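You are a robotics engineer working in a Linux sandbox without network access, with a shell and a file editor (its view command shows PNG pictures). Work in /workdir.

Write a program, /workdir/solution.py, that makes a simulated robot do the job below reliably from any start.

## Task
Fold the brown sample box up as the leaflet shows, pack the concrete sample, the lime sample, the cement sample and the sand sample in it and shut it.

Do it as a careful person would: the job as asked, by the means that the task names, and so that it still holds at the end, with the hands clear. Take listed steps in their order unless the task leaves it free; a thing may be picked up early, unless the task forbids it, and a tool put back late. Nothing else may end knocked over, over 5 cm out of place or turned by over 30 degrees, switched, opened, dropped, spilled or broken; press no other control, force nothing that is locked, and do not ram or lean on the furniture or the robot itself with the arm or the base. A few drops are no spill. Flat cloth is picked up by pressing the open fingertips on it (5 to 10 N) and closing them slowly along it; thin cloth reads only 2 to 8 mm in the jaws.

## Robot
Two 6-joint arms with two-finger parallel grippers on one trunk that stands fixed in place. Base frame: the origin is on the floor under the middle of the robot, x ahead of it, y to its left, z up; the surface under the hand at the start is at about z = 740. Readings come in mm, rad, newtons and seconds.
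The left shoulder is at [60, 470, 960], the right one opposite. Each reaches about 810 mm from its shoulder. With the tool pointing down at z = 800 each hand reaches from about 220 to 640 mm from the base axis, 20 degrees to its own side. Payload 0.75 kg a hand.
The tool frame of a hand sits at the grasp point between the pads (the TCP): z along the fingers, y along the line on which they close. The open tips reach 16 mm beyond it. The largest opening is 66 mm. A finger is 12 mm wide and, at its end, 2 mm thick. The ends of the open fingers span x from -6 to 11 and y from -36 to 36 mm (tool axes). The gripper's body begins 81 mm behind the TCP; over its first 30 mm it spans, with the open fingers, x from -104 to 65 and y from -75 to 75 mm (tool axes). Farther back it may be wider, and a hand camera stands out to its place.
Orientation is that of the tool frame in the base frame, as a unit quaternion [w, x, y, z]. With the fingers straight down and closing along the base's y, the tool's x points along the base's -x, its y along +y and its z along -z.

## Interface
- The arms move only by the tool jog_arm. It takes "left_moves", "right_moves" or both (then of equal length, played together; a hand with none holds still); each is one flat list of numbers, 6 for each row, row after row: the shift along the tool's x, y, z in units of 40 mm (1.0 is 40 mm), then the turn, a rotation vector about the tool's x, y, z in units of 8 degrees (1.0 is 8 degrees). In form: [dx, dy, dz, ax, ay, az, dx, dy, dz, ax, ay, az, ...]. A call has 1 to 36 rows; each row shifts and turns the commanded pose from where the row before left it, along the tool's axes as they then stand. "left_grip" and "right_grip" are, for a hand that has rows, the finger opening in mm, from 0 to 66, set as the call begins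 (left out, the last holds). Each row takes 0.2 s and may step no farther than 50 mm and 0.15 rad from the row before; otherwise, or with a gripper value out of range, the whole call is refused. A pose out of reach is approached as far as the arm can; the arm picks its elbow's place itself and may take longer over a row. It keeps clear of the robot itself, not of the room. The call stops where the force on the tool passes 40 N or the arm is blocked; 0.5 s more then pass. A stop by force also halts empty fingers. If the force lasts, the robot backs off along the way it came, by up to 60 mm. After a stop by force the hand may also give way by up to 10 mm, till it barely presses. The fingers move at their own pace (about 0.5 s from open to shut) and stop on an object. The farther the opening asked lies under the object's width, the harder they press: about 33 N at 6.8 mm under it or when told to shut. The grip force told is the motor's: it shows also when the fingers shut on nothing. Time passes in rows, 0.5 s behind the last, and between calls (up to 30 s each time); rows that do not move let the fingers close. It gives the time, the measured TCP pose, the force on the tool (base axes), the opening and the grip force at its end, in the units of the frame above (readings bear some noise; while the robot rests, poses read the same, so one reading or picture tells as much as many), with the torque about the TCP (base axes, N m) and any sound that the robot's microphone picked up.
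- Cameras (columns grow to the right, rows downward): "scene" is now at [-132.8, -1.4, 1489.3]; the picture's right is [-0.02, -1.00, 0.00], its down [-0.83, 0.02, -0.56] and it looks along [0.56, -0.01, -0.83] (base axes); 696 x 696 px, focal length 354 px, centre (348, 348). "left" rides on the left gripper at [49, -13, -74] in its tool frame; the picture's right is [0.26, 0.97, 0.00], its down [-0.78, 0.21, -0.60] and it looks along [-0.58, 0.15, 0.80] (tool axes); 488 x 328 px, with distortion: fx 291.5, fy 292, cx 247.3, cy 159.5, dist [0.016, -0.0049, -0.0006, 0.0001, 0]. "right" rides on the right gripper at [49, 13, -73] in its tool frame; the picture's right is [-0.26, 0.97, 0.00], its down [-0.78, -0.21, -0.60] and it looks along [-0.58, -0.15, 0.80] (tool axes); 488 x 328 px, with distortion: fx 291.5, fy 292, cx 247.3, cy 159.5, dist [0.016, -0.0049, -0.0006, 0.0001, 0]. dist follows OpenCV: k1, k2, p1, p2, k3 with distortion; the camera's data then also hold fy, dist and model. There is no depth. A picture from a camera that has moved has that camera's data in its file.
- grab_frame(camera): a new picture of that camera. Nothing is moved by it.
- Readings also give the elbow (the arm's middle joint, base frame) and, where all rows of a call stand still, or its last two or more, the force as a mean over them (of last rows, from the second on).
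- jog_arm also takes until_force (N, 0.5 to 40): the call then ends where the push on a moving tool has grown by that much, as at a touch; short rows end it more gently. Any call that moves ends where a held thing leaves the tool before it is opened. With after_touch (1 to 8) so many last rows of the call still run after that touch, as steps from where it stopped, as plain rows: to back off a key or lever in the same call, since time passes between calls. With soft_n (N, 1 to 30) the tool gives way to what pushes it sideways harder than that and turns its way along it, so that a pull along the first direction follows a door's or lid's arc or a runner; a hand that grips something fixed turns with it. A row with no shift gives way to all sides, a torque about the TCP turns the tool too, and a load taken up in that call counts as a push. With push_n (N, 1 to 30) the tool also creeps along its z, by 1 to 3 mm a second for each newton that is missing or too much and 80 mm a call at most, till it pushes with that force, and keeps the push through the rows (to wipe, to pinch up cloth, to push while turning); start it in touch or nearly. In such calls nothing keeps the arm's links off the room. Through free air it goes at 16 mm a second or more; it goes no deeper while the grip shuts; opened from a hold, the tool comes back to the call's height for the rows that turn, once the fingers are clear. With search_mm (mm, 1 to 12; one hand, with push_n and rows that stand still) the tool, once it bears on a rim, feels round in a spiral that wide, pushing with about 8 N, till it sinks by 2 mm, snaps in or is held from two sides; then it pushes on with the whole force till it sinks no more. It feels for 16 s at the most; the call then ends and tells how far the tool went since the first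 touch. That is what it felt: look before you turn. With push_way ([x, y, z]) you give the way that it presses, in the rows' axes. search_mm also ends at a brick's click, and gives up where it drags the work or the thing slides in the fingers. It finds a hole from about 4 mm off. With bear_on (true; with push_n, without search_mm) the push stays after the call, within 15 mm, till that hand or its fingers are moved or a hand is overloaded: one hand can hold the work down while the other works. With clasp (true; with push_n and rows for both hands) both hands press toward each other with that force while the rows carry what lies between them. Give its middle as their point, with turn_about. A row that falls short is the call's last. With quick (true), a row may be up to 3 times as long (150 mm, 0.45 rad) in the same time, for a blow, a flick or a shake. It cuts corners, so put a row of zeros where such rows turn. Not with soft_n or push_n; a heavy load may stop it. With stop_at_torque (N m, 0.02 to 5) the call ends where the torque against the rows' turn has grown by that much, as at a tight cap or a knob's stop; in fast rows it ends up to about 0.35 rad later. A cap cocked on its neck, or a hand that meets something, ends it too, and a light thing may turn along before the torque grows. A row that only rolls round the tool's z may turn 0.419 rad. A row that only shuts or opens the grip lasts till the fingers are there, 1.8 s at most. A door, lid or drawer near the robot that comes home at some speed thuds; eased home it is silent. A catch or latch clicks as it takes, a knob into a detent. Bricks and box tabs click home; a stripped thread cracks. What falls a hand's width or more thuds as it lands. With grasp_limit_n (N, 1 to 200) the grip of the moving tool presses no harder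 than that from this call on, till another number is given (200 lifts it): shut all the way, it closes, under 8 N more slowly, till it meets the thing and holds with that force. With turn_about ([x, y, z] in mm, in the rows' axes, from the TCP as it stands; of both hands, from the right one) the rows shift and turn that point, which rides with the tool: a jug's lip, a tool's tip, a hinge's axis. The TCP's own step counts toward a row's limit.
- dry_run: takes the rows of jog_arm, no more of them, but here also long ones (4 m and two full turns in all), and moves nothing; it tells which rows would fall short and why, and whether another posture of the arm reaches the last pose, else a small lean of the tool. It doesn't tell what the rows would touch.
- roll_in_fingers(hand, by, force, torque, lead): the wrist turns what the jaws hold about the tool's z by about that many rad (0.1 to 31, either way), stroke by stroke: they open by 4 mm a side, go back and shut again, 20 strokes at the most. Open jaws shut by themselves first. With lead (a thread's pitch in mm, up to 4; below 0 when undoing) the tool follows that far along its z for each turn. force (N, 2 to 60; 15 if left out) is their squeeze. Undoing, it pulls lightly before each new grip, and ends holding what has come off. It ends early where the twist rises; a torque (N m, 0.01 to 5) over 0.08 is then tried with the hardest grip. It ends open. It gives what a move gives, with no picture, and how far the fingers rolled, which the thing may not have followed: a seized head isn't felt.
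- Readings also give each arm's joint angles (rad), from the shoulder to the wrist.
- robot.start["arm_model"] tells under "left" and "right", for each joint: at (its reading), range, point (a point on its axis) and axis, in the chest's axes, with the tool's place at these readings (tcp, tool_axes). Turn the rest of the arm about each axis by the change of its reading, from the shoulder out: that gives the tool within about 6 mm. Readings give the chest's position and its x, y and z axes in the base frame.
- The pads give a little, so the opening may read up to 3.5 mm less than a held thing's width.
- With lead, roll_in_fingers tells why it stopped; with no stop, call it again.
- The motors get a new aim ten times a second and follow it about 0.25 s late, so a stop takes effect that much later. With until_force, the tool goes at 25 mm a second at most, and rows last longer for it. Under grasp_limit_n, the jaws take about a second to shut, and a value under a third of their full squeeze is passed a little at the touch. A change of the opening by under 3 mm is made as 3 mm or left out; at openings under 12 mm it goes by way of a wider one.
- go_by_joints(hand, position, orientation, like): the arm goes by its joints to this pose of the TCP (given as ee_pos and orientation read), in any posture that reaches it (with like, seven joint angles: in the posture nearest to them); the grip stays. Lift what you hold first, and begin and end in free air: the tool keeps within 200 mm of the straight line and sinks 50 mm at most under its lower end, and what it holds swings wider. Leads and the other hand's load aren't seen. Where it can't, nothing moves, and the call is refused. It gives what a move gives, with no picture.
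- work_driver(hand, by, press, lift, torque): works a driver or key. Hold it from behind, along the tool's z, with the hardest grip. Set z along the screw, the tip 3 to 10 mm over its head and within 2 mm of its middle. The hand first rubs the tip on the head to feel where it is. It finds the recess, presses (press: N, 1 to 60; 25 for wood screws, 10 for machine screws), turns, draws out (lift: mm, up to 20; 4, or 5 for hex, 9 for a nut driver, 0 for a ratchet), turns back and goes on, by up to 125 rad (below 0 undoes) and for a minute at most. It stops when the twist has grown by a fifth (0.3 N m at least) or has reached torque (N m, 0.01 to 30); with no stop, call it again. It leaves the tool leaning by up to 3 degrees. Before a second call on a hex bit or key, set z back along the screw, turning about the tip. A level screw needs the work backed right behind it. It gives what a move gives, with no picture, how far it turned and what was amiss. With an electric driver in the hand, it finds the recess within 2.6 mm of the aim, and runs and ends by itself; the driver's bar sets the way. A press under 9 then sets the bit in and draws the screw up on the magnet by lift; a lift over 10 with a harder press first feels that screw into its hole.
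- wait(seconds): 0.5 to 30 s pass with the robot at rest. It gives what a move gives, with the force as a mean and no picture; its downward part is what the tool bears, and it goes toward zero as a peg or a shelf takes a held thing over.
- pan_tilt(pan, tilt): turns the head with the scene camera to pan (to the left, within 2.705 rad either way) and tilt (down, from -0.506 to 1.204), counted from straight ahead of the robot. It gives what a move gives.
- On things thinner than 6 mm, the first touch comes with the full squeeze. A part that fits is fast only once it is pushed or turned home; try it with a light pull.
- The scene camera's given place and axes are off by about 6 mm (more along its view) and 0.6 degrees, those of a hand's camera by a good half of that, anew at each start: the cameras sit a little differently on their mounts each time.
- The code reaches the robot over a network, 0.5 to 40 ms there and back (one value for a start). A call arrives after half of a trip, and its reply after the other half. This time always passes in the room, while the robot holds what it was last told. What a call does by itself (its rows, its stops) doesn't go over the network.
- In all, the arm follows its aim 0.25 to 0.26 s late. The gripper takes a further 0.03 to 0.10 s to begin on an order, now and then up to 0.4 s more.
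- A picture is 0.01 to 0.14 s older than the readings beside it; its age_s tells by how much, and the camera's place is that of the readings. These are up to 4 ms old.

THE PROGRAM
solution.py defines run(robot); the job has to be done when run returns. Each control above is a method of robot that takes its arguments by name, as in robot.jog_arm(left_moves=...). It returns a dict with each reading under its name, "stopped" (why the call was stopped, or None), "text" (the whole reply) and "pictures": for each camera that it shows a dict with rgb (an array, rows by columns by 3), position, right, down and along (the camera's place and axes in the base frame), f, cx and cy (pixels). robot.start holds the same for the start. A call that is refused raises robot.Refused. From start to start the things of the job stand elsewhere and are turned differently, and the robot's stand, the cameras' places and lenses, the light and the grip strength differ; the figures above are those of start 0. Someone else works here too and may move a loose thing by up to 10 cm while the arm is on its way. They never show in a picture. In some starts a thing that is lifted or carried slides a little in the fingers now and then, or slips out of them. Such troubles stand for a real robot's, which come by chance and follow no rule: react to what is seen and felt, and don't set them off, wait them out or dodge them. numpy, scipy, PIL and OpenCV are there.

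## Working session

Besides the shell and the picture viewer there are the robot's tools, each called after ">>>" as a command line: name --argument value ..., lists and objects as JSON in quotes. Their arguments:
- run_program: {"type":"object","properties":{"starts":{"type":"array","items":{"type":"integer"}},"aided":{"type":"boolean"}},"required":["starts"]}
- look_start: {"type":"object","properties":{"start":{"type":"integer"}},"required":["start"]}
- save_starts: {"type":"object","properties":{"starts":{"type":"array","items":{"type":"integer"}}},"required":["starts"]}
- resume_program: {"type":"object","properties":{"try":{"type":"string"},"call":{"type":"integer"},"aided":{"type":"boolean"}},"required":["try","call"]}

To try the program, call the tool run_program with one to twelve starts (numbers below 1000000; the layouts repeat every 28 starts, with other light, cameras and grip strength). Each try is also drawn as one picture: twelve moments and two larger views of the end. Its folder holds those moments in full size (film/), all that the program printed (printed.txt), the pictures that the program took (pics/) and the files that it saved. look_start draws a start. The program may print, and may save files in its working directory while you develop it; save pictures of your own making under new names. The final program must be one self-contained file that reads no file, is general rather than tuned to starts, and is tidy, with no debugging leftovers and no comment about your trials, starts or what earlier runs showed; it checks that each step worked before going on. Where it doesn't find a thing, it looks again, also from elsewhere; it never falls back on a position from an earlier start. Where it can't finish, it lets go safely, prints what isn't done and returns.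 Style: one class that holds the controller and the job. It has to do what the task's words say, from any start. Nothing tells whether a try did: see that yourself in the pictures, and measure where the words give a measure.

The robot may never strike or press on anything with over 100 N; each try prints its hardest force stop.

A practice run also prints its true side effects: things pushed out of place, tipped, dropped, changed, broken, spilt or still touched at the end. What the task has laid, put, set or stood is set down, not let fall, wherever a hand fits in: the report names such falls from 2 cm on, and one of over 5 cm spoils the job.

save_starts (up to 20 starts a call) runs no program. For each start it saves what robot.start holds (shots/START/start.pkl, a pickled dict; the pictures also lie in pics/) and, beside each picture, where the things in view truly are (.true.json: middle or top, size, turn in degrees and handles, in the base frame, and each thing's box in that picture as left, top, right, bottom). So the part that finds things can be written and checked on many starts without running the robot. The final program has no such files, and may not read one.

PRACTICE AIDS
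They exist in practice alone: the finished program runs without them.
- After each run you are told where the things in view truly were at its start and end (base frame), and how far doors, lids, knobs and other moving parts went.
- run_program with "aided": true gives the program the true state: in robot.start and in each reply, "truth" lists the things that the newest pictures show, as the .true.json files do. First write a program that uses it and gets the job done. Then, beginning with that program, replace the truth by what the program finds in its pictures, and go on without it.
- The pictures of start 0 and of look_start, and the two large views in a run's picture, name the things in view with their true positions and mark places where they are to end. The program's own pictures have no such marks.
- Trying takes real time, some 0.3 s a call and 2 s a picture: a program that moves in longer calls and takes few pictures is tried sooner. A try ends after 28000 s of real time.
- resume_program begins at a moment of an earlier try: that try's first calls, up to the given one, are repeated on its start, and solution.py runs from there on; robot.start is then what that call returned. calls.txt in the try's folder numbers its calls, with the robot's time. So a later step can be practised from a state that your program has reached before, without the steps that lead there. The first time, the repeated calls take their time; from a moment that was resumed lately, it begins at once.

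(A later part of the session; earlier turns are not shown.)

```bash
cd /workdir && cat src/c_sight.py src/d_find.py
```

```text
    # ---------------------------------------------------------------- sight

    @staticmethod
    def axes_of(picture):
        axes = np.column_stack([picture['right'], picture['down'], picture['along']])
        return Rotation.from_matrix(axes).as_matrix()

    def look(self, camera):
        reply = self.robot.grab_frame(camera=camera)
        self.note(reply)
        return self.view_of(camera, reply['pictures'][camera])

    def view_of(self, camera, picture):
        """A picture made ready for measuring: undistorted, its colours set against the table's."""
        focal = np.array([picture['f'], picture.get('fy', picture['f'])])
        centre = np.array([picture['cx'], picture['cy']])
        rgb = np.asarray(picture['rgb'], np.float32)
        if 'dist' in picture:
            matrix = np.array([[focal[0], 0, centre[0]], [0, focal[1], centre[1]], [0, 0, 1]])
            rgb = cv2.undistort(rgb, matrix, np.array(picture['dist'], float))
        view = {'camera': camera, 'focal': focal, 'centre': centre,
                'q': self.read_joints(camera) if camera in HANDS else None,
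                'told': (np.array(picture['position'], float), self.axes_of(picture))}
        view = self.placed(view)
        if camera not in self.table_colour:
            grid = table_grid(np.arange(330, 530, 6), np.arange(-480, 480, 6))
            colours = sample(cv2.blur(rgb, (3, 3)), project(view, grid)).reshape(-1, 3)
            colours = colours[colours[:, 1] > .72 * np.nanpercentile(colours[:, 1], 80)]
            hue = colours[:, 0] / colours[:, 2]
            self.table_colour[camera] = np.median(colours[hue < np.percentile(hue, 5) * 1.15], 0)
        rgb = cv2.GaussianBlur(rgb, (0, 0), .7)
        view['burnt'] = rgb.min(2) > 249
        # Where the light has filled red and green, only the lack of blue is left to tell card by.
        glare = np.clip((rgb[..., :2].min(2) - 247) / 5, 0, 1) * np.clip((250 - rgb[..., 2]) / 18, 0, .8)
        view['rgb'] = rgb = rgb / self.table_colour[camera]
        red, green, blue = cv2.split(cv2.blur(rgb, (3, 3)) + .01)
        other = ((green < .66) & (red < 1.2 * blue)) | (red > 1.45 * green) | (green > 1.6 * blue)
        other = cv2.dilate(other.astype(np.uint8), np.ones((3, 3) if camera == 'scene' else (7, 7)))
        card = (rgb[..., 0] - rgb[..., 2]) / .35
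        view['card'] = np.where(other, np.nan, np.where(glare > 0, np.maximum(card, glare), card)).astype(np.float32)
        return view

    def placed(self, view, arm_error=None, camera_error=None):
        """The view with its camera where it truly is."""
        camera = view['camera']
        error = self.camera_error[camera] if camera_error is None else camera_error
        eye, axes = view['told']
        if camera in HANDS:
            read_tcp, read_axes = arm_links(camera, view['q'])[:2]
            tcp, true_axes = self.true_pose(camera, view['q'], arm_error)
            change = true_axes @ read_axes.T
            eye, axes = tcp + change @ (eye - read_tcp), change @ axes
        return {**view, 'eye': eye + axes @ error[:3], 'axes': axes @ spin(error[3:])}

    @staticmethod
    def match_outline(view, frames, radius):
        """Pair points of the box's silhouette with the card's edge, sought `radius` pixels to either
        side. Gives the points' places in RIM, the edge's pixels, its normals, and how many were sought."""
        points = on_panels(frames, RIM_PANEL, RIM[:, :3])
        pixels = project(view, points)
        index = np.flatnonzero(np.isfinite(sample(view['card'], pixels)))
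        if len(index) == 0:
            return index, np.zeros((0, 2)), np.zeros((0, 2)), 0
        ahead = on_panels(frames, RIM_PANEL[index], RIM[index, :3] + RIM[index, 3:])
        pixels = pixels[index]
        normals = (project(view, ahead) - pixels) @ np.array([[0, 1], [-1, 0]])
        normals /= np.linalg.norm(normals, axis=1)[:, None] + 1e-9
        broad = np.maximum(2.5, 4 * view['focal'][0] / np.linalg.norm(points[index] - view['eye'], axis=1))
        sides = [shows_card(view, frames, pixels + normals * np.reshape(reach, (-1, 1)))
                 for reach in (-broad, -.05, .05, broad)]
        edge = (sides[0] == sides[1]) & (sides[1] != sides[2]) & (sides[2] == sides[3])
        if not edge.any():
            return index[:0], np.zeros((0, 2)), np.zeros((0, 2)), 0
        index, pixels = index[edge], pixels[edge]
        normals = normals[edge] * np.where(sides[1][edge], 1, -1)[:, None]
        steps = np.arange(-radius - 2.5, radius + 2.6, .5)
        profile = sample(view['card'], pixels[:, None] + normals[:, None] * steps[:, None])
        drop = profile[:, :-10] + profile[:, 2:-8] - profile[:, 8:-2] - profile[:, 10:]
        steps, sought = steps[5:-5], np.isfinite(drop[:, drop.shape[1] // 2]).sum()
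        best = np.nan_to_num(drop * (1 - .3 * abs(steps) / radius)).argmax(1)
        window = np.clip(best[:, None] + np.arange(11), 0, profile.shape[1] - 1)
        cut = np.take_along_axis(profile, window, 1)
        inside, outside = cut[:, :2].mean(1), cut[:, -2:].mean(1)
        found = (inside - outside > .35) & (outside < .5) & np.isfinite(cut).all(1)
        share = (cut[found] - outside[found, None]) / (inside - outside)[found, None]
        shift = steps[best[found]] + .5 * (np.clip(share, 0, 1)[:, 1:-1].sum(1) - 4.5)
        return index[found], pixels[found] + normals[found] * shift[:, None], normals[found], sought

    def fit(self, model, start, mean, spread, radii):
        """Fit the numbers x so that the box's silhouette lies on the card's edges. model(x) gives
        pairs of a view and panel frames. Returns x, its spread, and each view's share of edges met."""
        def misses(x):
            return [((project(view, on_panels(frames, RIM_PANEL[index], RIM[index, :3])) - pixels)
                     * normals).sum(1) for (view, frames), (index, pixels, normals, _) in zip(model(x), matches)]

        def residuals(scaled):
            miss = np.concatenate(misses(mean + scaled * spread))
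            soft = max(.7, radius / 6)
            return np.r_[np.sign(miss) * np.sqrt(np.log1p((miss / soft) ** 2)) * .5, scaled]

        x = np.array(start, float)
        for radius in radii:
            matches = [self.match_outline(view, frames, radius * (.4 if view['camera'] == 'scene' else 1) + 1)
                       for view, frames in model(x)]
            result = least_squares(residuals, (x - mean) / spread, max_nfev=6, ftol=1e-3)
            x = mean + result.x * spread
        doubt = spread * np.sqrt(np.diag(np.linalg.inv(result.jac.T @ result.jac)))
        return x, doubt, [(abs(miss) < 1.5).sum() / max(match[3], 30) for miss, match in zip(misses(x), matches)]

    def track(self, views, free=(), shift=4., radii=(12, 6, 3)):
        """Update the box's pose, and the angles of the folds named in `free`, from these views.
        Returns the share of the silhouette that the best of the views confirms."""
        def model(x):
            frames = panel_frames(x[:3], {**self.folds, **dict(zip(free, x[3:]))})
            return [(view, frames) for view in views]

        start = np.r_[self.box, [self.folds.get(name, 0) for name in free]]
        x, _, shares = self.fit(model, start, start, np.r_[shift, shift, shift / 2, [10] * len(free)], radii)
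        self.box = x[:3]
        self.folds.update(zip(free, x[3:]))
        return max(shares)

    def find_blank(self, view):
        """Seek the flat blank all over the table. Returns how well it was found."""
        cell = 4.
        xs, ys = np.arange(40, 880, cell), np.arange(-660, 660, cell)
        card = np.nan_to_num(np.clip(sample(view['card'], project(view, table_grid(xs, ys))), 0, 1) - .5)
        ticks = np.arange(-64, 65) * cell
        flat = np.zeros((len(ticks),) * 2, np.float32)
        for panel in PANELS.values():
            for outline in panel[3]:
                corners = (np.array(outline) - [0, 60])[:, ::-1] / cell + 64
                cv2.fillConvexPoly(flat, np.round(corners * 16).astype(np.int32), 1, shift=4)
        pattern = 2 * flat - cv2.dilate(flat, np.ones((15, 15)))
        found = []
        for yaw in range(0, 360, 4):
            turned = cv2.warpAffine(pattern, cv2.getRotationMatrix2D((64, 64), yaw, 1), flat.shape)
            _, score, _, (j, i) = cv2.minMaxLoc(cv2.matchTemplate(card, turned, cv2.TM_CCORR))
            found.append((score, *(np.array([xs[i + 64], ys[j + 64]]) - 60 * cos_sin(yaw + 90)), yaw))
        first = max(found)
        second = max(f for f in found if abs(wrap(f[3] - first[3])) > 90)
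        self.folds, tried = {}, []
        for _, x, y, yaw in (first, second):
            self.box = np.array([x, y, wrap(yaw)], float)
            tried.append((self.track([view], shift=15, radii=(15, 8, 4, 3)), tuple(self.box)))
        share, box = max(tried)
        self.box = np.array(box)
        return share

    def find_surroundings(self, view):
        """The table's near edge, and the line on which the leaflet stands."""
        xs, ys = np.arange(170, 950, 3.), np.arange(-560, 560, 4.)
        colours = np.nan_to_num(sample(view['rgb'], project(view, table_grid(xs, ys))))
        light = colours.min(2)
        rise = np.median(light[3:] - light[:-3], 1)
        self.table_edge = xs[np.flatnonzero((abs(rise) > .05) & (xs[3:] < 380)).max(initial=0)]
        white = (light > 1.15) & (xs > 450)[:, None]
        labels, count = ndimage.label(white)
        sheet = labels == 1 + np.argmax(np.bincount(labels.ravel(), minlength=2)[1:])
        columns = np.flatnonzero(sheet.any(0))
        if len(columns) < 50:
            raise RuntimeError('the leaflet is not in view')
        foot = np.c_[xs[sheet.argmax(0)[columns]], ys[columns]]
        lines = [(a, unit(b - a)) for a in foot[::4] for b in foot[::4] if b[1] > a[1] + 120]
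        foot = max((foot[abs((foot - a) @ [way[1], -way[0]]) < 7] for a, way in lines), key=len)
        slope, offset = np.polyfit(foot[:, 1], foot[:, 0], 1)
        ends = np.array([[slope * y + offset, y, TABLE] for y in foot[[0, -1], 1]])
        self.leaflet = ends.mean(0), unit(ends[1] - ends[0]), np.linalg.norm(ends[1] - ends[0]) / 2 + 10

    def find_sample(self, view, name, near=None, span=130):
        """Seek a sample all over the table, or near a place. Gives (x, y, yaw), or None."""
        cell, margin = 3. if near is None else 1.5, 66
        xs, ys = ((np.arange(150, 820, cell), np.arange(-680, 680, cell)) if near is None else
                  [c + np.arange(-span - margin, span + margin, cell) for c in near[:2]])
        grid = table_grid(xs, ys, BLOCK[2] if name == CONCRETE else JAR_HEIGHT - JAR_LID / 2)
        red, green, blue = cv2.split(sample(view['rgb'], project(view, grid)) + .01)
        half = int(margin / cell)
        x, y = np.mgrid[-half:half + 1, -half:half + 1] * cell
        sight = grid[len(xs) // 2, len(ys) // 2] - view['eye']
        if name == CONCRETE:
            plain = (green > .55) & (red < 1.3 * blue) & (red > .85 * blue) & (green < 1.25 * blue)
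            light = np.uint8(np.clip(np.where(plain, green, np.median(np.r_[green[plain], 1])) * 128, 0, 255))
            light = cv2.morphologyEx(np.where(plain, light / cv2.medianBlur(light, int(130 / cell) | 1), .9),
                                     cv2.MORPH_CLOSE, np.ones((int(9 / cell) | 1,) * 2))
            feature = 5 * (np.clip(light, 1, 1.2) if view['camera'] == 'scene' else np.clip(light, .8, 1.3))
            foot = sight[:2] * BLOCK[2] / (sight[2] - BLOCK[2])
            patterns = {yaw: self.block_patterns(x, y, yaw, foot) for yaw in range(0, 180, 12 if near is None else 4)}
        else:
            feature = np.nan_to_num(np.clip(LID_COLOURS[name](red, green, blue), 0, 1))
            skirt = sight[:2] / sight[2] * JAR_LID
            rim = np.min([np.hypot(x - skirt[0] * t, y - skirt[1] * t) for t in np.linspace(-.5, .5, 5)], 0) - JAR_RADIUS
            inside, outside = (rim < 0) & (rim > -14), (rim >= 0) & (rim < 9)
            patterns = {0: [inside / inside.sum() - outside / outside.sum()]}
        free = self.leaflet_gap(table_grid(xs, ys).reshape(-1, 3)).reshape(feature.shape) > 25
        free &= (xs > self.table_edge)[:, None]
        found = []
        for yaw, parts in patterns.items():
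            scores = np.array([cv2.matchTemplate(np.float32(feature), np.float32(part), cv2.TM_CCORR) for part in parts])
            _, score, _, (j, i) = cv2.minMaxLoc((scores.min(0) + scores.mean(0)) / 2 * free[half:-half, half:-half])
            found.append((score, xs[i + half], ys[j + half], yaw))
        self.score = max(found)[0]
        return np.array(max(found)[1:]) if max(found)[0] > (.5 if name == CONCRETE and view['camera'] == 'scene' else .33) else None

    @staticmethod
    def block_patterns(x, y, yaw, foot):
        """For each edge of the block's light top, weights that set it against the table beyond
        the side faces, which reach as far as `foot` in the picture."""
        ways = np.array([cos_sin(yaw + 90 * k) for k in range(4)])
        beyond = np.array([(np.stack([x, y], -1) - foot * t) @ ways.T - BLOCK[[0, 1, 0, 1]] / 2
                           for t in np.linspace(0, 1, 5)])
        top, outline, edge = beyond[0].max(2), beyond.max(3).min(0), beyond[0].argmax(2)
        bands = [((top < 0) & (top > -9) & (edge == k), (outline >= 0) & (outline < 7) & (edge == k)) for k in range(4)]
        return [inside / inside.sum() - outside / max(outside.sum(), 1) for inside, outside in bands]

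    def viewing_aim(self, hand, target, bearing, elevation, distance, roll=0):
        """The aim at which the hand's camera looks at a target from this bearing and elevation."""
        back = np.r_[cos_sin(bearing) * cos_sin(elevation)[0], cos_sin(elevation)[1]]
        right = unit(np.cross(UP, back))
        camera = turn(back, roll) @ np.column_stack([right, np.cross(-back, right), -back]) @ turn(U, -9)
        axes = camera @ self.mount[hand][1].T
        return target + back * distance + axes @ (TIP - self.mount[hand][0]), axes, TIP, ZERO

    def bearing(self, hand, point):
        """The direction, in degrees, from a point to the hand's shoulder."""
        return np.degrees(np.arctan2(*(SHOULDER[hand] - point)[1::-1]))

    def survey_aims(self, hand, count=8):
        """Aims from which the hand sees the blank, as unlike each other as can be."""
        aims = []
        for v, bearing, elevation, distance, roll in np.ndindex(2, 5, 4, 3, 3):
            target = self.at(0, 150 * v - 20, 0)
            aim = self.viewing_aim(hand, target, self.bearing(hand, target) + 25 * (bearing - 2),
                                   28 + 14 * elevation, 230 + 55 * distance, 35 * (roll - 1))
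            q = self.joints_for(hand, aim)
            if (q is not None and q[4] > .4 and abs(q[3]) < 1.2 and abs(q[5]) < 2.4
                    and 85 < aim[0][2] - TABLE < 200 and self.stretch(hand, aim) < REACH
                    and self.clearance(hand, aim) > 60):
                aims.append((q, aim))
        if len(aims) < count:
            raise RuntimeError(f'the {hand} hand has no view of the blank')
        joints, chosen = np.array([q for q, _ in aims]), [0]
        while len(chosen) < count:
            chosen.append(np.linalg.norm(joints[:, None] - joints[chosen], axis=2).min(1).argmax())
        route, q = [], self.joints[hand]
        while chosen:
            nearest = min(chosen, key=lambda i: abs(joints[i] - q).max())
            chosen.remove(nearest)
            route.append(aims[nearest][1])
            q = joints[nearest]
        return route

    def calibrate(self):
        """Find how far the readings of the arms and cameras are off, from views of the flat blank."""
        self.park(*HANDS)
        self.note(self.robot.pan_tilt(pan=0., tilt=.95))
        scenes, views = [], []
        for hand in HANDS:
            for _ in range(3):
                scene = self.see_blank()
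                before, seen = self.box.copy(), []
                self.find_surroundings(scene)
                for aim in self.survey_aims(hand):
                    self.travel({hand: aim}, {hand: OPEN}, height=80)
                    self.wait(.5)
                    seen.append(self.look(hand))
                self.park(hand)
                self.see_blank()
                if np.linalg.norm(self.box - before) < 2:
                    break
            scenes.append(before)
            views.append([scene] + seen)
        self.adjust(scenes, views)
        self.find_surroundings(self.look('scene'))
        self.front_hand, self.lid_hand = HANDS[::self.near_side()]

    def adjust(self, boxes, views):
        """Fit the errors of both arms and all cameras, and the blank's pose, to both hands' views."""
        def model(x):
            arms, cameras = dict(zip(HANDS, x[6:24].reshape(2, 9))), dict(zip(CAMERA_SPREAD, x[24:].reshape(3, 6)))
            frames = [panel_frames(pose, {}) for pose in x[:6].reshape(2, 3)]
            return [(self.placed(view, arms.get(view['camera']), cameras[view['camera']]), frame)
                    for frame, series in zip(frames, views) for view in series]

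        spread = np.r_[[30, 30, 5] * 2, ARM_SPREAD, ARM_SPREAD, np.ravel(list(CAMERA_SPREAD.values()))]
        mean = np.r_[np.ravel(boxes), np.zeros(36)]
        x, self.doubt, shares = self.fit(model, mean, mean, spread, (60, 45, 30, 20, 12, 6, 3, 3))
        self.shares = shares
        if min(np.median(part) for part in np.array_split(shares, 2)) < .6:
            raise RuntimeError('the views of the blank do not agree')
        self.box = x[3:6]
        self.arm_error = dict(zip(HANDS, x[6:24].reshape(2, 9)))
        self.camera_error = dict(zip(CAMERA_SPREAD, x[24:].reshape(3, 6)))
        for hand in HANDS:
            self.aimed[hand] = (*self.true_pose(hand), ZERO, ZERO)

    def see_blank(self):
        for _ in range(3):
            view = self.look('scene')
            if self.find_blank(view) > .45:
                return view
        raise RuntimeError('the flat box is not in view')

    def box_axes(self):
        return turn(UP, self.box[2])

    def at(self, u, v, z):
        """A point of the box frame in the base frame."""
        return np.array([self.box[0], self.box[1], TABLE]) + self.box_axes() @ [u, v, z]
```

```bash
cd /workdir && cat src/e_tools.py src/f_carry.py
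```

```text
    # ---------------------------------------------------------------- working on the box

    def aim(self, point, axes, offset=TIP, force=ZERO):
        """An aim given in the box frame."""
        return self.at(*point), self.box_axes() @ axes, np.array(offset, float), self.box_axes() @ force

    def point_of(self, hand):
        """Where the tool's aimed point truly is."""
        tcp, axes = self.true_pose(hand)
        return tcp + axes @ self.aimed[hand][2]

    def own_side(self, hand):
        """The direction in the box frame that points to the hand's own side."""
        return -V if hand == self.front_hand else V

    def near_side(self):
        """The sign of u on the box's side that is nearer to the robot."""
        return -1 if abs(wrap(self.box[2])) < 90 else 1

    def least_lean(self, hand, aims_at, lean=0, reach=REACH):
        """The least lean, from this one on, at which the hand reaches all of aims_at(lean)."""
        while lean < 46 and max(self.stretch(hand, aim) for aim in aims_at(lean)) > reach:
            lean += 2
        return lean

    def come_down(self, hand, aim, width, tolerance=4):
        """Go to an aim in free air from above."""
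        self.travel({hand: aim}, {hand: width})
        if not self.holding_down:
            self.confirm_box(tolerance)
        self.move({hand: aim})
        self.settle(hand)

    def confirm_box(self, tolerance):
        """Make sure that the box still lies where it was last seen."""
        before = self.box.copy()
        if self.track([self.look('scene')]) < .6 or abs((self.box - before) * [1, 1, 2]).max() > tolerance:
            raise RuntimeError('the box has moved')

    def hold_down(self, hand, u, v, lean, force=18):
        """Keep the box in place with the shut fingertips of one hand."""
        def press(lean, z=CARD, force=0):
            return self.aim((u, v, z), leaning(towards, lean), (8, 0, 16), -UP * force)

        for inwards in np.arange(0, 1, .1):
            towards = unit(self.own_side(hand) + U * self.near_side() * inwards)
            if self.stretch(hand, press(44)) < REACH - 20:
                break
        lean = self.least_lean(hand, lambda lean: [press(lean)], lean, REACH - 20)
        self.bear_down(hand, press(lean, CARD, force))

    def bear_down(self, hand, aim, width=0):
        """Set the fingertips down on an aim, and keep the box in place with its force."""
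        self.park(*(set(HANDS) - {hand}))
        self.come_down(hand, (aim[0] + 17 * UP, *aim[1:3], ZERO), width)
        self.move({hand: [(aim[0] + UP, *aim[1:3], ZERO), aim]}, step=8)
        self.holding_down = hand, aim
        self.confirm_box(8)

    def finger(self, hand, v, z, width, tilt, push=0., lift=0.):
        """An aim on the box's middle line for a hand whose fingers close along v, with its top tilted to its
        own side. It is for the point between the tips that lies `width` / 2 towards that side."""
        outwards = self.own_side(hand)
        axes = leaning(U * self.near_side(), 0, outwards, tilt)
        return self.aim((0, v, z), axes, (2.5, width / 2 * np.sign(axes[:, 1] @ outwards), 16), UP * lift - outwards * push)

    def braced(self, force):
        """The holding hand's aim, with this force in the box frame besides its press."""
        hand, (point, axes, offset, press) = self.holding_down
        return {hand: (point, axes, offset, press + self.box_axes() @ force)}

    def lift_off(self, *hands):
        """Ease off sideways first, so that nothing is flung or dragged, then lift the hands."""
        paths = {}
        for hand in hands:
            point, axes, offset, force = self.aimed[hand]
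            self.trim[hand] = np.zeros(6)
            rest = np.r_[self.point_of(hand)[:2], point[2]], axes, offset
            paths[hand] = [(*rest, force * UP), (*rest, ZERO), self.above((*rest, ZERO), point[2] - TABLE + 25)]
        self.move(paths, step=15)
        if self.holding_down and self.holding_down[0] in hands:
            self.holding_down = None

    def clear_view(self):
        """Let go of the box, park both hands and take a scene picture."""
        if self.holding_down:
            self.lift_off(self.holding_down[0])
        self.park(*HANDS)
        return self.look('scene')

    def inspect(self, hand, u, v, way=None, elevation=56, distance=250):
        """A picture of a place on the box from a hand's camera that stands this way from it, by default
        on the hand's own side."""
        way = self.own_side(hand) if way is None else way
        bearing = self.box[2] + np.degrees(np.arctan2(way[1], way[0]))
        for lower in range(0, 31, 3):
            aim = self.viewing_aim(hand, self.at(u, v, 20), bearing, elevation - lower, distance + 5 * lower)
            if self.stretch(hand, aim) < REACH:
                break
        self.travel({hand: aim}, {hand: OPEN}, height=min(aim[0][2] - TABLE, 110))
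        self.wait(.5)
        return self.look(hand)

    def disagreement(self, views, options):
        """For each option (box pose, folds): the area in mm2 on which it is at odds with the views."""
        wrong = np.zeros(len(options))
        frames = [panel_frames(*option) for option in options]
        for view in views:
            points = np.vstack([on_panels(frame, RIM_PANEL[::4], RIM[::4, :3]) for frame in frames])
            size = np.array(view['card'].shape[::-1])
            low, high = (np.clip(bound(project(view, points), 0), 0, size - 1).astype(int) for bound in (np.min, np.max))
            stride = 1 if view['camera'] == 'scene' else 3
            pixels = np.mgrid[low[0]:high[0]:stride, low[1]:high[1]:stride].reshape(2, -1).T
            card = np.clip(view['card'][pixels[:, 1], pixels[:, 0]] * 1.3 - .15, 0, 1)
            known = np.isfinite(card) & ~view['burnt'][pixels[:, 1], pixels[:, 0]]
            pixels, card = pixels[known], card[known]
            area = (stride * np.linalg.norm(self.at(0, 0, 0) - view['eye']) / view['focal'][0]) ** 2
            wrong += [abs(shows_card(view, frame, pixels) - card).sum() * area for frame in frames]
        return wrong

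    def measure(self, views, *names):
        """Find the angles of these folds, which may be far from what is expected of them."""
        self.track(views)
        for name in names:
            angles = np.r_[self.folds.get(name, 0), np.arange(0, 121, 12)]
            wrong = self.disagreement(views, [(self.box, {**self.folds, name: angle}) for angle in angles])
            self.folds[name] = angles[np.argmin(wrong + 2 * abs(angles - angles[0]))]
        return self.track(views, names)

    def locate_box(self, view, least=.5):
        """Find the box anew, also if it has been pushed away."""
        if self.track([view], shift=6) > .8:
            return
        if not any(angle > 20 for angle in self.folds.values()):
            share = self.find_blank(view)
        else:
            for span, twist in ((80, 24), (40, 12), (20, 6), (10, 3)):
                poses = [self.box + np.multiply(step, [span, span, twist]) for step in np.array([*np.ndindex(3, 3, 3)]) - 1]
                self.box = poses[self.disagreement([view], [(pose, self.folds) for pose in poses]).argmin()]
            share = self.track([view], shift=10, radii=(20, 12, 6, 3))
        if share < least:
            raise RuntimeError('the box is not where it can be made out')

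    def back_is_up(self):
        return sum(self.folds.get(name, 0) for name in BACK) > 35

    def working_pose(self, edge):
        """Where the box should lie for work on a card's edge this far beyond its middle line: the least
        and the greatest x, and y and yaw. A near edge lies well on the table, or well over its rim."""
        yaw = 0 if self.near_side() < 0 else 180
        y = (10 if self.back_is_up() else 65) * SIDE[self.front_hand]
        needed = np.array([[u, y + v * cos_sin(yaw)[0], TABLE + z] for v in (-150, 0, 150, 280)
                           for u, z in ((150, 0), (208, 80))]) - (0 if edge > 0 else 30 * U)
        high = next((x for x in range(440, 300, -4) if self.leaflet_gap(needed + x * U).min() > 12), 300)
        low = max(394, self.table_edge + 90)
        if edge > 0 or self.back_is_up():
            high = min(high, max(low + 12, 414))
        elif edge < 0 and self.table_edge - edge > 406:
            high = min(high, self.table_edge - edge - 12)
            low = min(low, high - 12)
        elif edge < 0:
            low = max(low, self.table_edge - edge + 14)
        if low + 12 > high:
            low = high - 12 if edge > 0 else low if edge < 0 else max(high - 12, 376)
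        return low, max(high, low + 12), y, yaw

    def bring_box(self, edge=0):
        """Slide the box to where the next fold has room."""
        for _ in range(6):
            self.locate_box(self.clear_view())
            low, high, y, yaw = self.working_pose(edge)
            if low - 2 <= self.box[0] <= high + 2 and abs(self.box[1] - y) < 18 and abs(wrap(self.box[2] - yaw)) < 4.5:
                if not self.clear_space(self.box):
                    return
                continue
            goal = np.array([low + 6, y, self.box[2] + wrap(yaw - self.box[2])])
            if not self.clear_space(goal):
                (self.drag_box if self.folds.get('inner wall') == 90 else self.slide_box)(goal)
        raise RuntimeError('the box does not stay where it is put')

    def drag_box(self, goal):
        """Take the box by its double front wall, and draw it to a pose."""
        def pinch(pose):
            self.box = pose
            return self.finger(hand, -67.5, 26, 0, 8)

        hand, start = self.front_hand, self.box
        self.come_down(hand, pinch(start), 28)
        self.move({hand: pinch(start)}, {hand: 0}, rows=6, grasp_limit_n=15)
        self.move({hand: [pinch(start + (goal - start) * t) for t in np.linspace(0, 1, 6)]}, step=10)
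        self.lead(hand, [pinch(goal)] * 2)
        self.move({hand: pinch(goal)}, {hand: 0}, rows=4, grasp_limit_n=4)
        self.move({hand: pinch(goal)}, {hand: 28}, rows=3, grasp_limit_n=200)
        self.move({hand: self.above(pinch(goal), 80)}, step=15)

    def slide_box(self, goal, press=6., friction=.5):
        """Slide the box to a pose with one hand on its floor and one on its lid."""
        start, end = self.box.copy(), goal
        spots = {self.front_hand: -10 * V, self.lid_hand: 190 * V}

        def touch(hand, pose, z=CARD, force=ZERO):
            def leaned(lean):
                return point, turn(np.cross(UP, SHOULDER[hand] - point), lean) @ upright, TIP, force

            axes = turn(UP, pose[2])
            point = np.array([*pose[:2], TABLE + z]) + axes @ spots[hand]
            upright = leaning(axes @ U * self.near_side(), 0)
            return leaned(self.least_lean(hand, lambda lean: [leaned(lean)], 10, REACH - 25))

        def both(pose, z=CARD + 1, force=0.):
            return {hand: touch(hand, pose, z, -UP * force) for hand in HANDS}

        def drag(hand):
            pull = unit(touch(hand, end)[0] - touch(hand, start)[0] + 1e-6) * friction
            return [touch(hand, start + (end - start) * t, CARD + 1, (pull - UP) * press) for t in np.linspace(0, 1, 6)]

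        self.travel(both(start), dict.fromkeys(HANDS, 0))
        self.confirm_box(8)
        self.move(both(start, 20))
        self.settle(*HANDS)
        self.move(both(start), step=8)
        self.move(both(start, force=press))
        for _ in range(5):
            self.move({hand: drag(hand) for hand in HANDS}, step=8)
            self.box = goal.copy()
            self.locate_box(self.look('scene'), .3)
            miss = goal - self.box
            miss[2] = wrap(miss[2])
            if (abs(miss) < (5, 10, 2.5)).all() or (abs(miss) > (40, 40, 18)).any():
                break
            start, end = end, end + .8 * miss
        self.lift_off(*HANDS)

    # ---------------------------------------------------------------- the samples

    def see_samples(self, view):
        """Update the places of all samples; one that is not seen is looked for with a hand's camera."""
        for name in self.to_pack:
            place = self.find_sample(view, name)
            if place is not None:
                place = self.find_sample(view, name, place, 15)
            self.samples[name] = self.search_sample(name) if place is None else place

    def search_sample(self, name):
        for hand in HANDS:
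            for x, y in ((400, 100), (450, 320), (350, 320)):
                target = np.array([x, SIDE[hand] * y, TABLE])
                self.travel({hand: self.viewing_aim(hand, target, self.bearing(hand, target), 55, 330)}, {hand: OPEN})
                self.wait(.5)
                place = self.find_sample(self.look(hand), name, target, 180)
                if place is not None:
                    self.park(hand)
                    return place
            self.park(hand)
        raise RuntimeError(f'the {name} is not to be seen')

    @staticmethod
    def in_box_frame(pose, place):
        return (turn(UP, pose[2]).T @ np.r_[place[:2] - pose[:2], 0])[:2]

    def in_the_way(self, place, goal, margin=0):
        """Whether a sample at this place would be met by the box on its way to a pose, or by the hands there."""
        poses = [self.box + (goal - self.box) * t for t in np.linspace(0, 1, 5)]
        areas = [(pose, 170, -200, 320) for pose in poses] + [(goal, 215, -255, 335), (goal, 80, -325, 335)]
        if self.back_is_up():
            areas = [(pose, 140, -125, 170) for pose in poses]
        for pose, half, front, back in areas:
            u, v = self.in_box_frame(pose, place)
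            if abs(u) < half + margin and front - margin < v < back + margin:
                return True
        return False

    def clear_space(self, goal):
        """Set aside the samples that are in the way of folding the box at this pose. Tells if there were any."""
        self.see_samples(self.look('scene'))
        names = [name for name in self.to_pack if self.in_the_way(self.samples[name], goal) and not self.packed(name)]
        for name in sorted(names, key=lambda name: -abs(self.samples[name][1])):
            self.set_aside(name, goal)
        return bool(names)

    def set_aside(self, name, goal):
        """Move a sample to the nearest free spot that is within easy reach and out of the way."""
        place = self.samples[name]
        hand = HANDS[int(place[1] < 0)]
        spots = table_grid(np.arange(max(280, self.table_edge + 50), 620, 15), SIDE[hand] * np.arange(200, 505, 15))
        spots = [spot for spot in spots.reshape(-1, 3)
                 if not self.in_the_way(spot, goal, 22) and self.leaflet_gap(spot[None])[0] > 90
                 and np.linalg.norm((spot - SHOULDER[hand])[:2]) < 550
                 and all(np.linalg.norm(spot[:2] - other[:2]) > 95 for key, other in self.samples.items() if key != name)]
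        if not spots:
            raise RuntimeError(f'there is no room to set the {name} aside')
        self.carry(hand, name, min(spots, key=lambda spot: np.linalg.norm(spot[:2] - place[:2])), range(0, 360, 15))

    @staticmethod
    def grip_aim(place, bearing, lean):
        """The aim for gripping a sample that stands on this point."""
        return place + 19 * UP, leaning(np.r_[cos_sin(bearing), 0], lean), TIP - 7 * UP, ZERO

    def plan_carry(self, hand, name, source, goal, goal_bearings):
        """The hand's lean, and its bearings for taking a sample and for setting it down."""
        others = np.array([[*place[:2], TABLE + 25, 36 if key == CONCRETE else 24]
                           for key, place in self.samples.items() if key != name])

        def cost(place, bearing, lean, width):
            aim = self.grip_aim(place, bearing, lean)
            q = self.joints_for(hand, aim)
            if q is None or abs(q[5]) > 2.7 or q[4] < .3 or self.stretch(hand, self.above(aim)) > REACH - 10:
                return np.inf
            cloud = self.hand_cloud(hand, aim, width)
            gap = min((np.linalg.norm(cloud[:, None] - others[:, :3], axis=2) - others[:, 3]).min(), self.card_gap(cloud))
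            return (abs(wrap(bearing - self.bearing(hand, place))) / 10 + abs(lean) / 2 + 40 * max(abs(q[3]) - 1.2, 0)
                    + 4 * max(12 - gap, 0) + 5 * max(25 - self.clearance(hand, aim, width), 0))

        bearings = self.samples[name][2] + np.array([0, 180]) if name == CONCRETE else range(0, 360, 15)
        plans = []
        for lean in range(-24, 49, 8):
            take = min((cost(source, bearing, lean, OPEN), bearing) for bearing in bearings)
            put = min((cost(goal, bearing, lean, 52), bearing) for bearing in goal_bearings)
            plans.append((take[0] + put[0], lean, take[1], put[1]))
        if np.isinf(min(plans)[0]):
            raise RuntimeError(f'the {name} is out of reach')
        return min(plans)[1:]

    def carry(self, hand, name, goal, goal_bearings):
        """Take a sample, carry it low, and set it down on the goal."""
        self.park(*(set(HANDS) - {hand}))
        for _ in range(3):
            expected = self.samples[name]
            lean, bearing, goal_bearing = self.plan_carry(hand, name, np.r_[expected[:2], TABLE], goal, goal_bearings)
            over = self.backed(self.grip_aim(np.r_[expected[:2], TABLE], bearing, lean), 80, 30)
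            self.travel({hand: over}, {hand: OPEN})
            self.move({hand: over})
            self.wait(.5)
            place = self.find_sample(self.look(hand), name, expected, 110)
            if place is None:
                raise RuntimeError(f'the {name} is no longer where it was')
            self.samples[name] = place
            if np.linalg.norm(place[:2] - expected[:2]) < 12:
                break
        if name == CONCRETE:
            bearing += wrap(2 * (place[2] - bearing)) / 2
        take, put = self.grip_aim(np.r_[place[:2], TABLE], bearing, lean), self.grip_aim(goal, goal_bearing, lean)
        self.move({hand: self.backed(take, 35)})
        self.settle(hand)
        self.move({hand: take}, step=10)
        self.move({hand: take}, {hand: 0}, rows=6, grasp_limit_n=20)
        width = self.reading[hand + '_width']
        if abs(width - (BLOCK[1] if name == CONCRETE else 2 * JAR_RADIUS) + 1.5) > 4.5:
            raise RuntimeError(f'the {name} is not in the fingers')
        self.in_hand = hand
        self.move({hand: self.above(take, CARRY_HEIGHT)}, step=15)
        self.trim[hand] = np.zeros(6)
        self.move({hand: self.route(hand, [put], CARRY_HEIGHT)}, step=25)
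        self.settle(hand)
        if self.reading[hand + '_width'] < width - 6:
            self.in_hand = None
            raise RuntimeError(f'the {name} has slipped out')
        self.move({hand: (put[0] + 14 * UP, *put[1:])}, step=10)
        self.settle(hand)
        self.move({hand: (*put[:3], -UP)}, step=4)
        self.move({hand: self.aimed[hand]}, {hand: width + 10}, rows=3, grasp_limit_n=200)
        self.in_hand = None
        self.move({hand: self.above(put, 80)}, step=15)
        self.samples[name] = np.r_[goal[:2], goal_bearing]

    def packed(self, name):
        u, v = self.in_box_frame(self.box, self.samples[name])
        return abs(u) < 72 and -50 < v < 50

    def pack(self):
        """Set the samples in two rows, each hand filling the row on its own side, the block first."""
        for _ in range(len(SAMPLES) + 3):
            self.bring_box()
            loose = [name for name in SAMPLES if not self.packed(name)]
            if not loose:
                self.to_pack = ()
                return
            name = loose[0]
            hand = HANDS[int(self.samples[name][1] < self.at(0, 50, 0)[1])]
            taken = [self.in_box_frame(self.box, self.samples[key]) for key in SAMPLES if key not in loose]
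            rows = (-21, 27) if name == CONCRETE else (-23, 33)
            cells = [(u * self.near_side(), v) for v in rows[::1 if hand == self.front_hand else -1] for u in (37, -40)]
            free = [cell for cell in cells if all(np.linalg.norm(other - cell) > 35 for other in taken)]
            if not free:
                raise RuntimeError(f'there is no room in the box for the {name}')
            if np.linalg.norm(self.samples[name][:2] - SHOULDER[hand][:2]) > 620:
                self.set_aside(name, self.box)
            bearings = self.box[2] + np.arange(0, 360, 180 if name == CONCRETE else 15)
            self.carry(hand, name, self.at(*free[0], CARD), bearings)
        raise RuntimeError('the samples do not all stand in the box')
```

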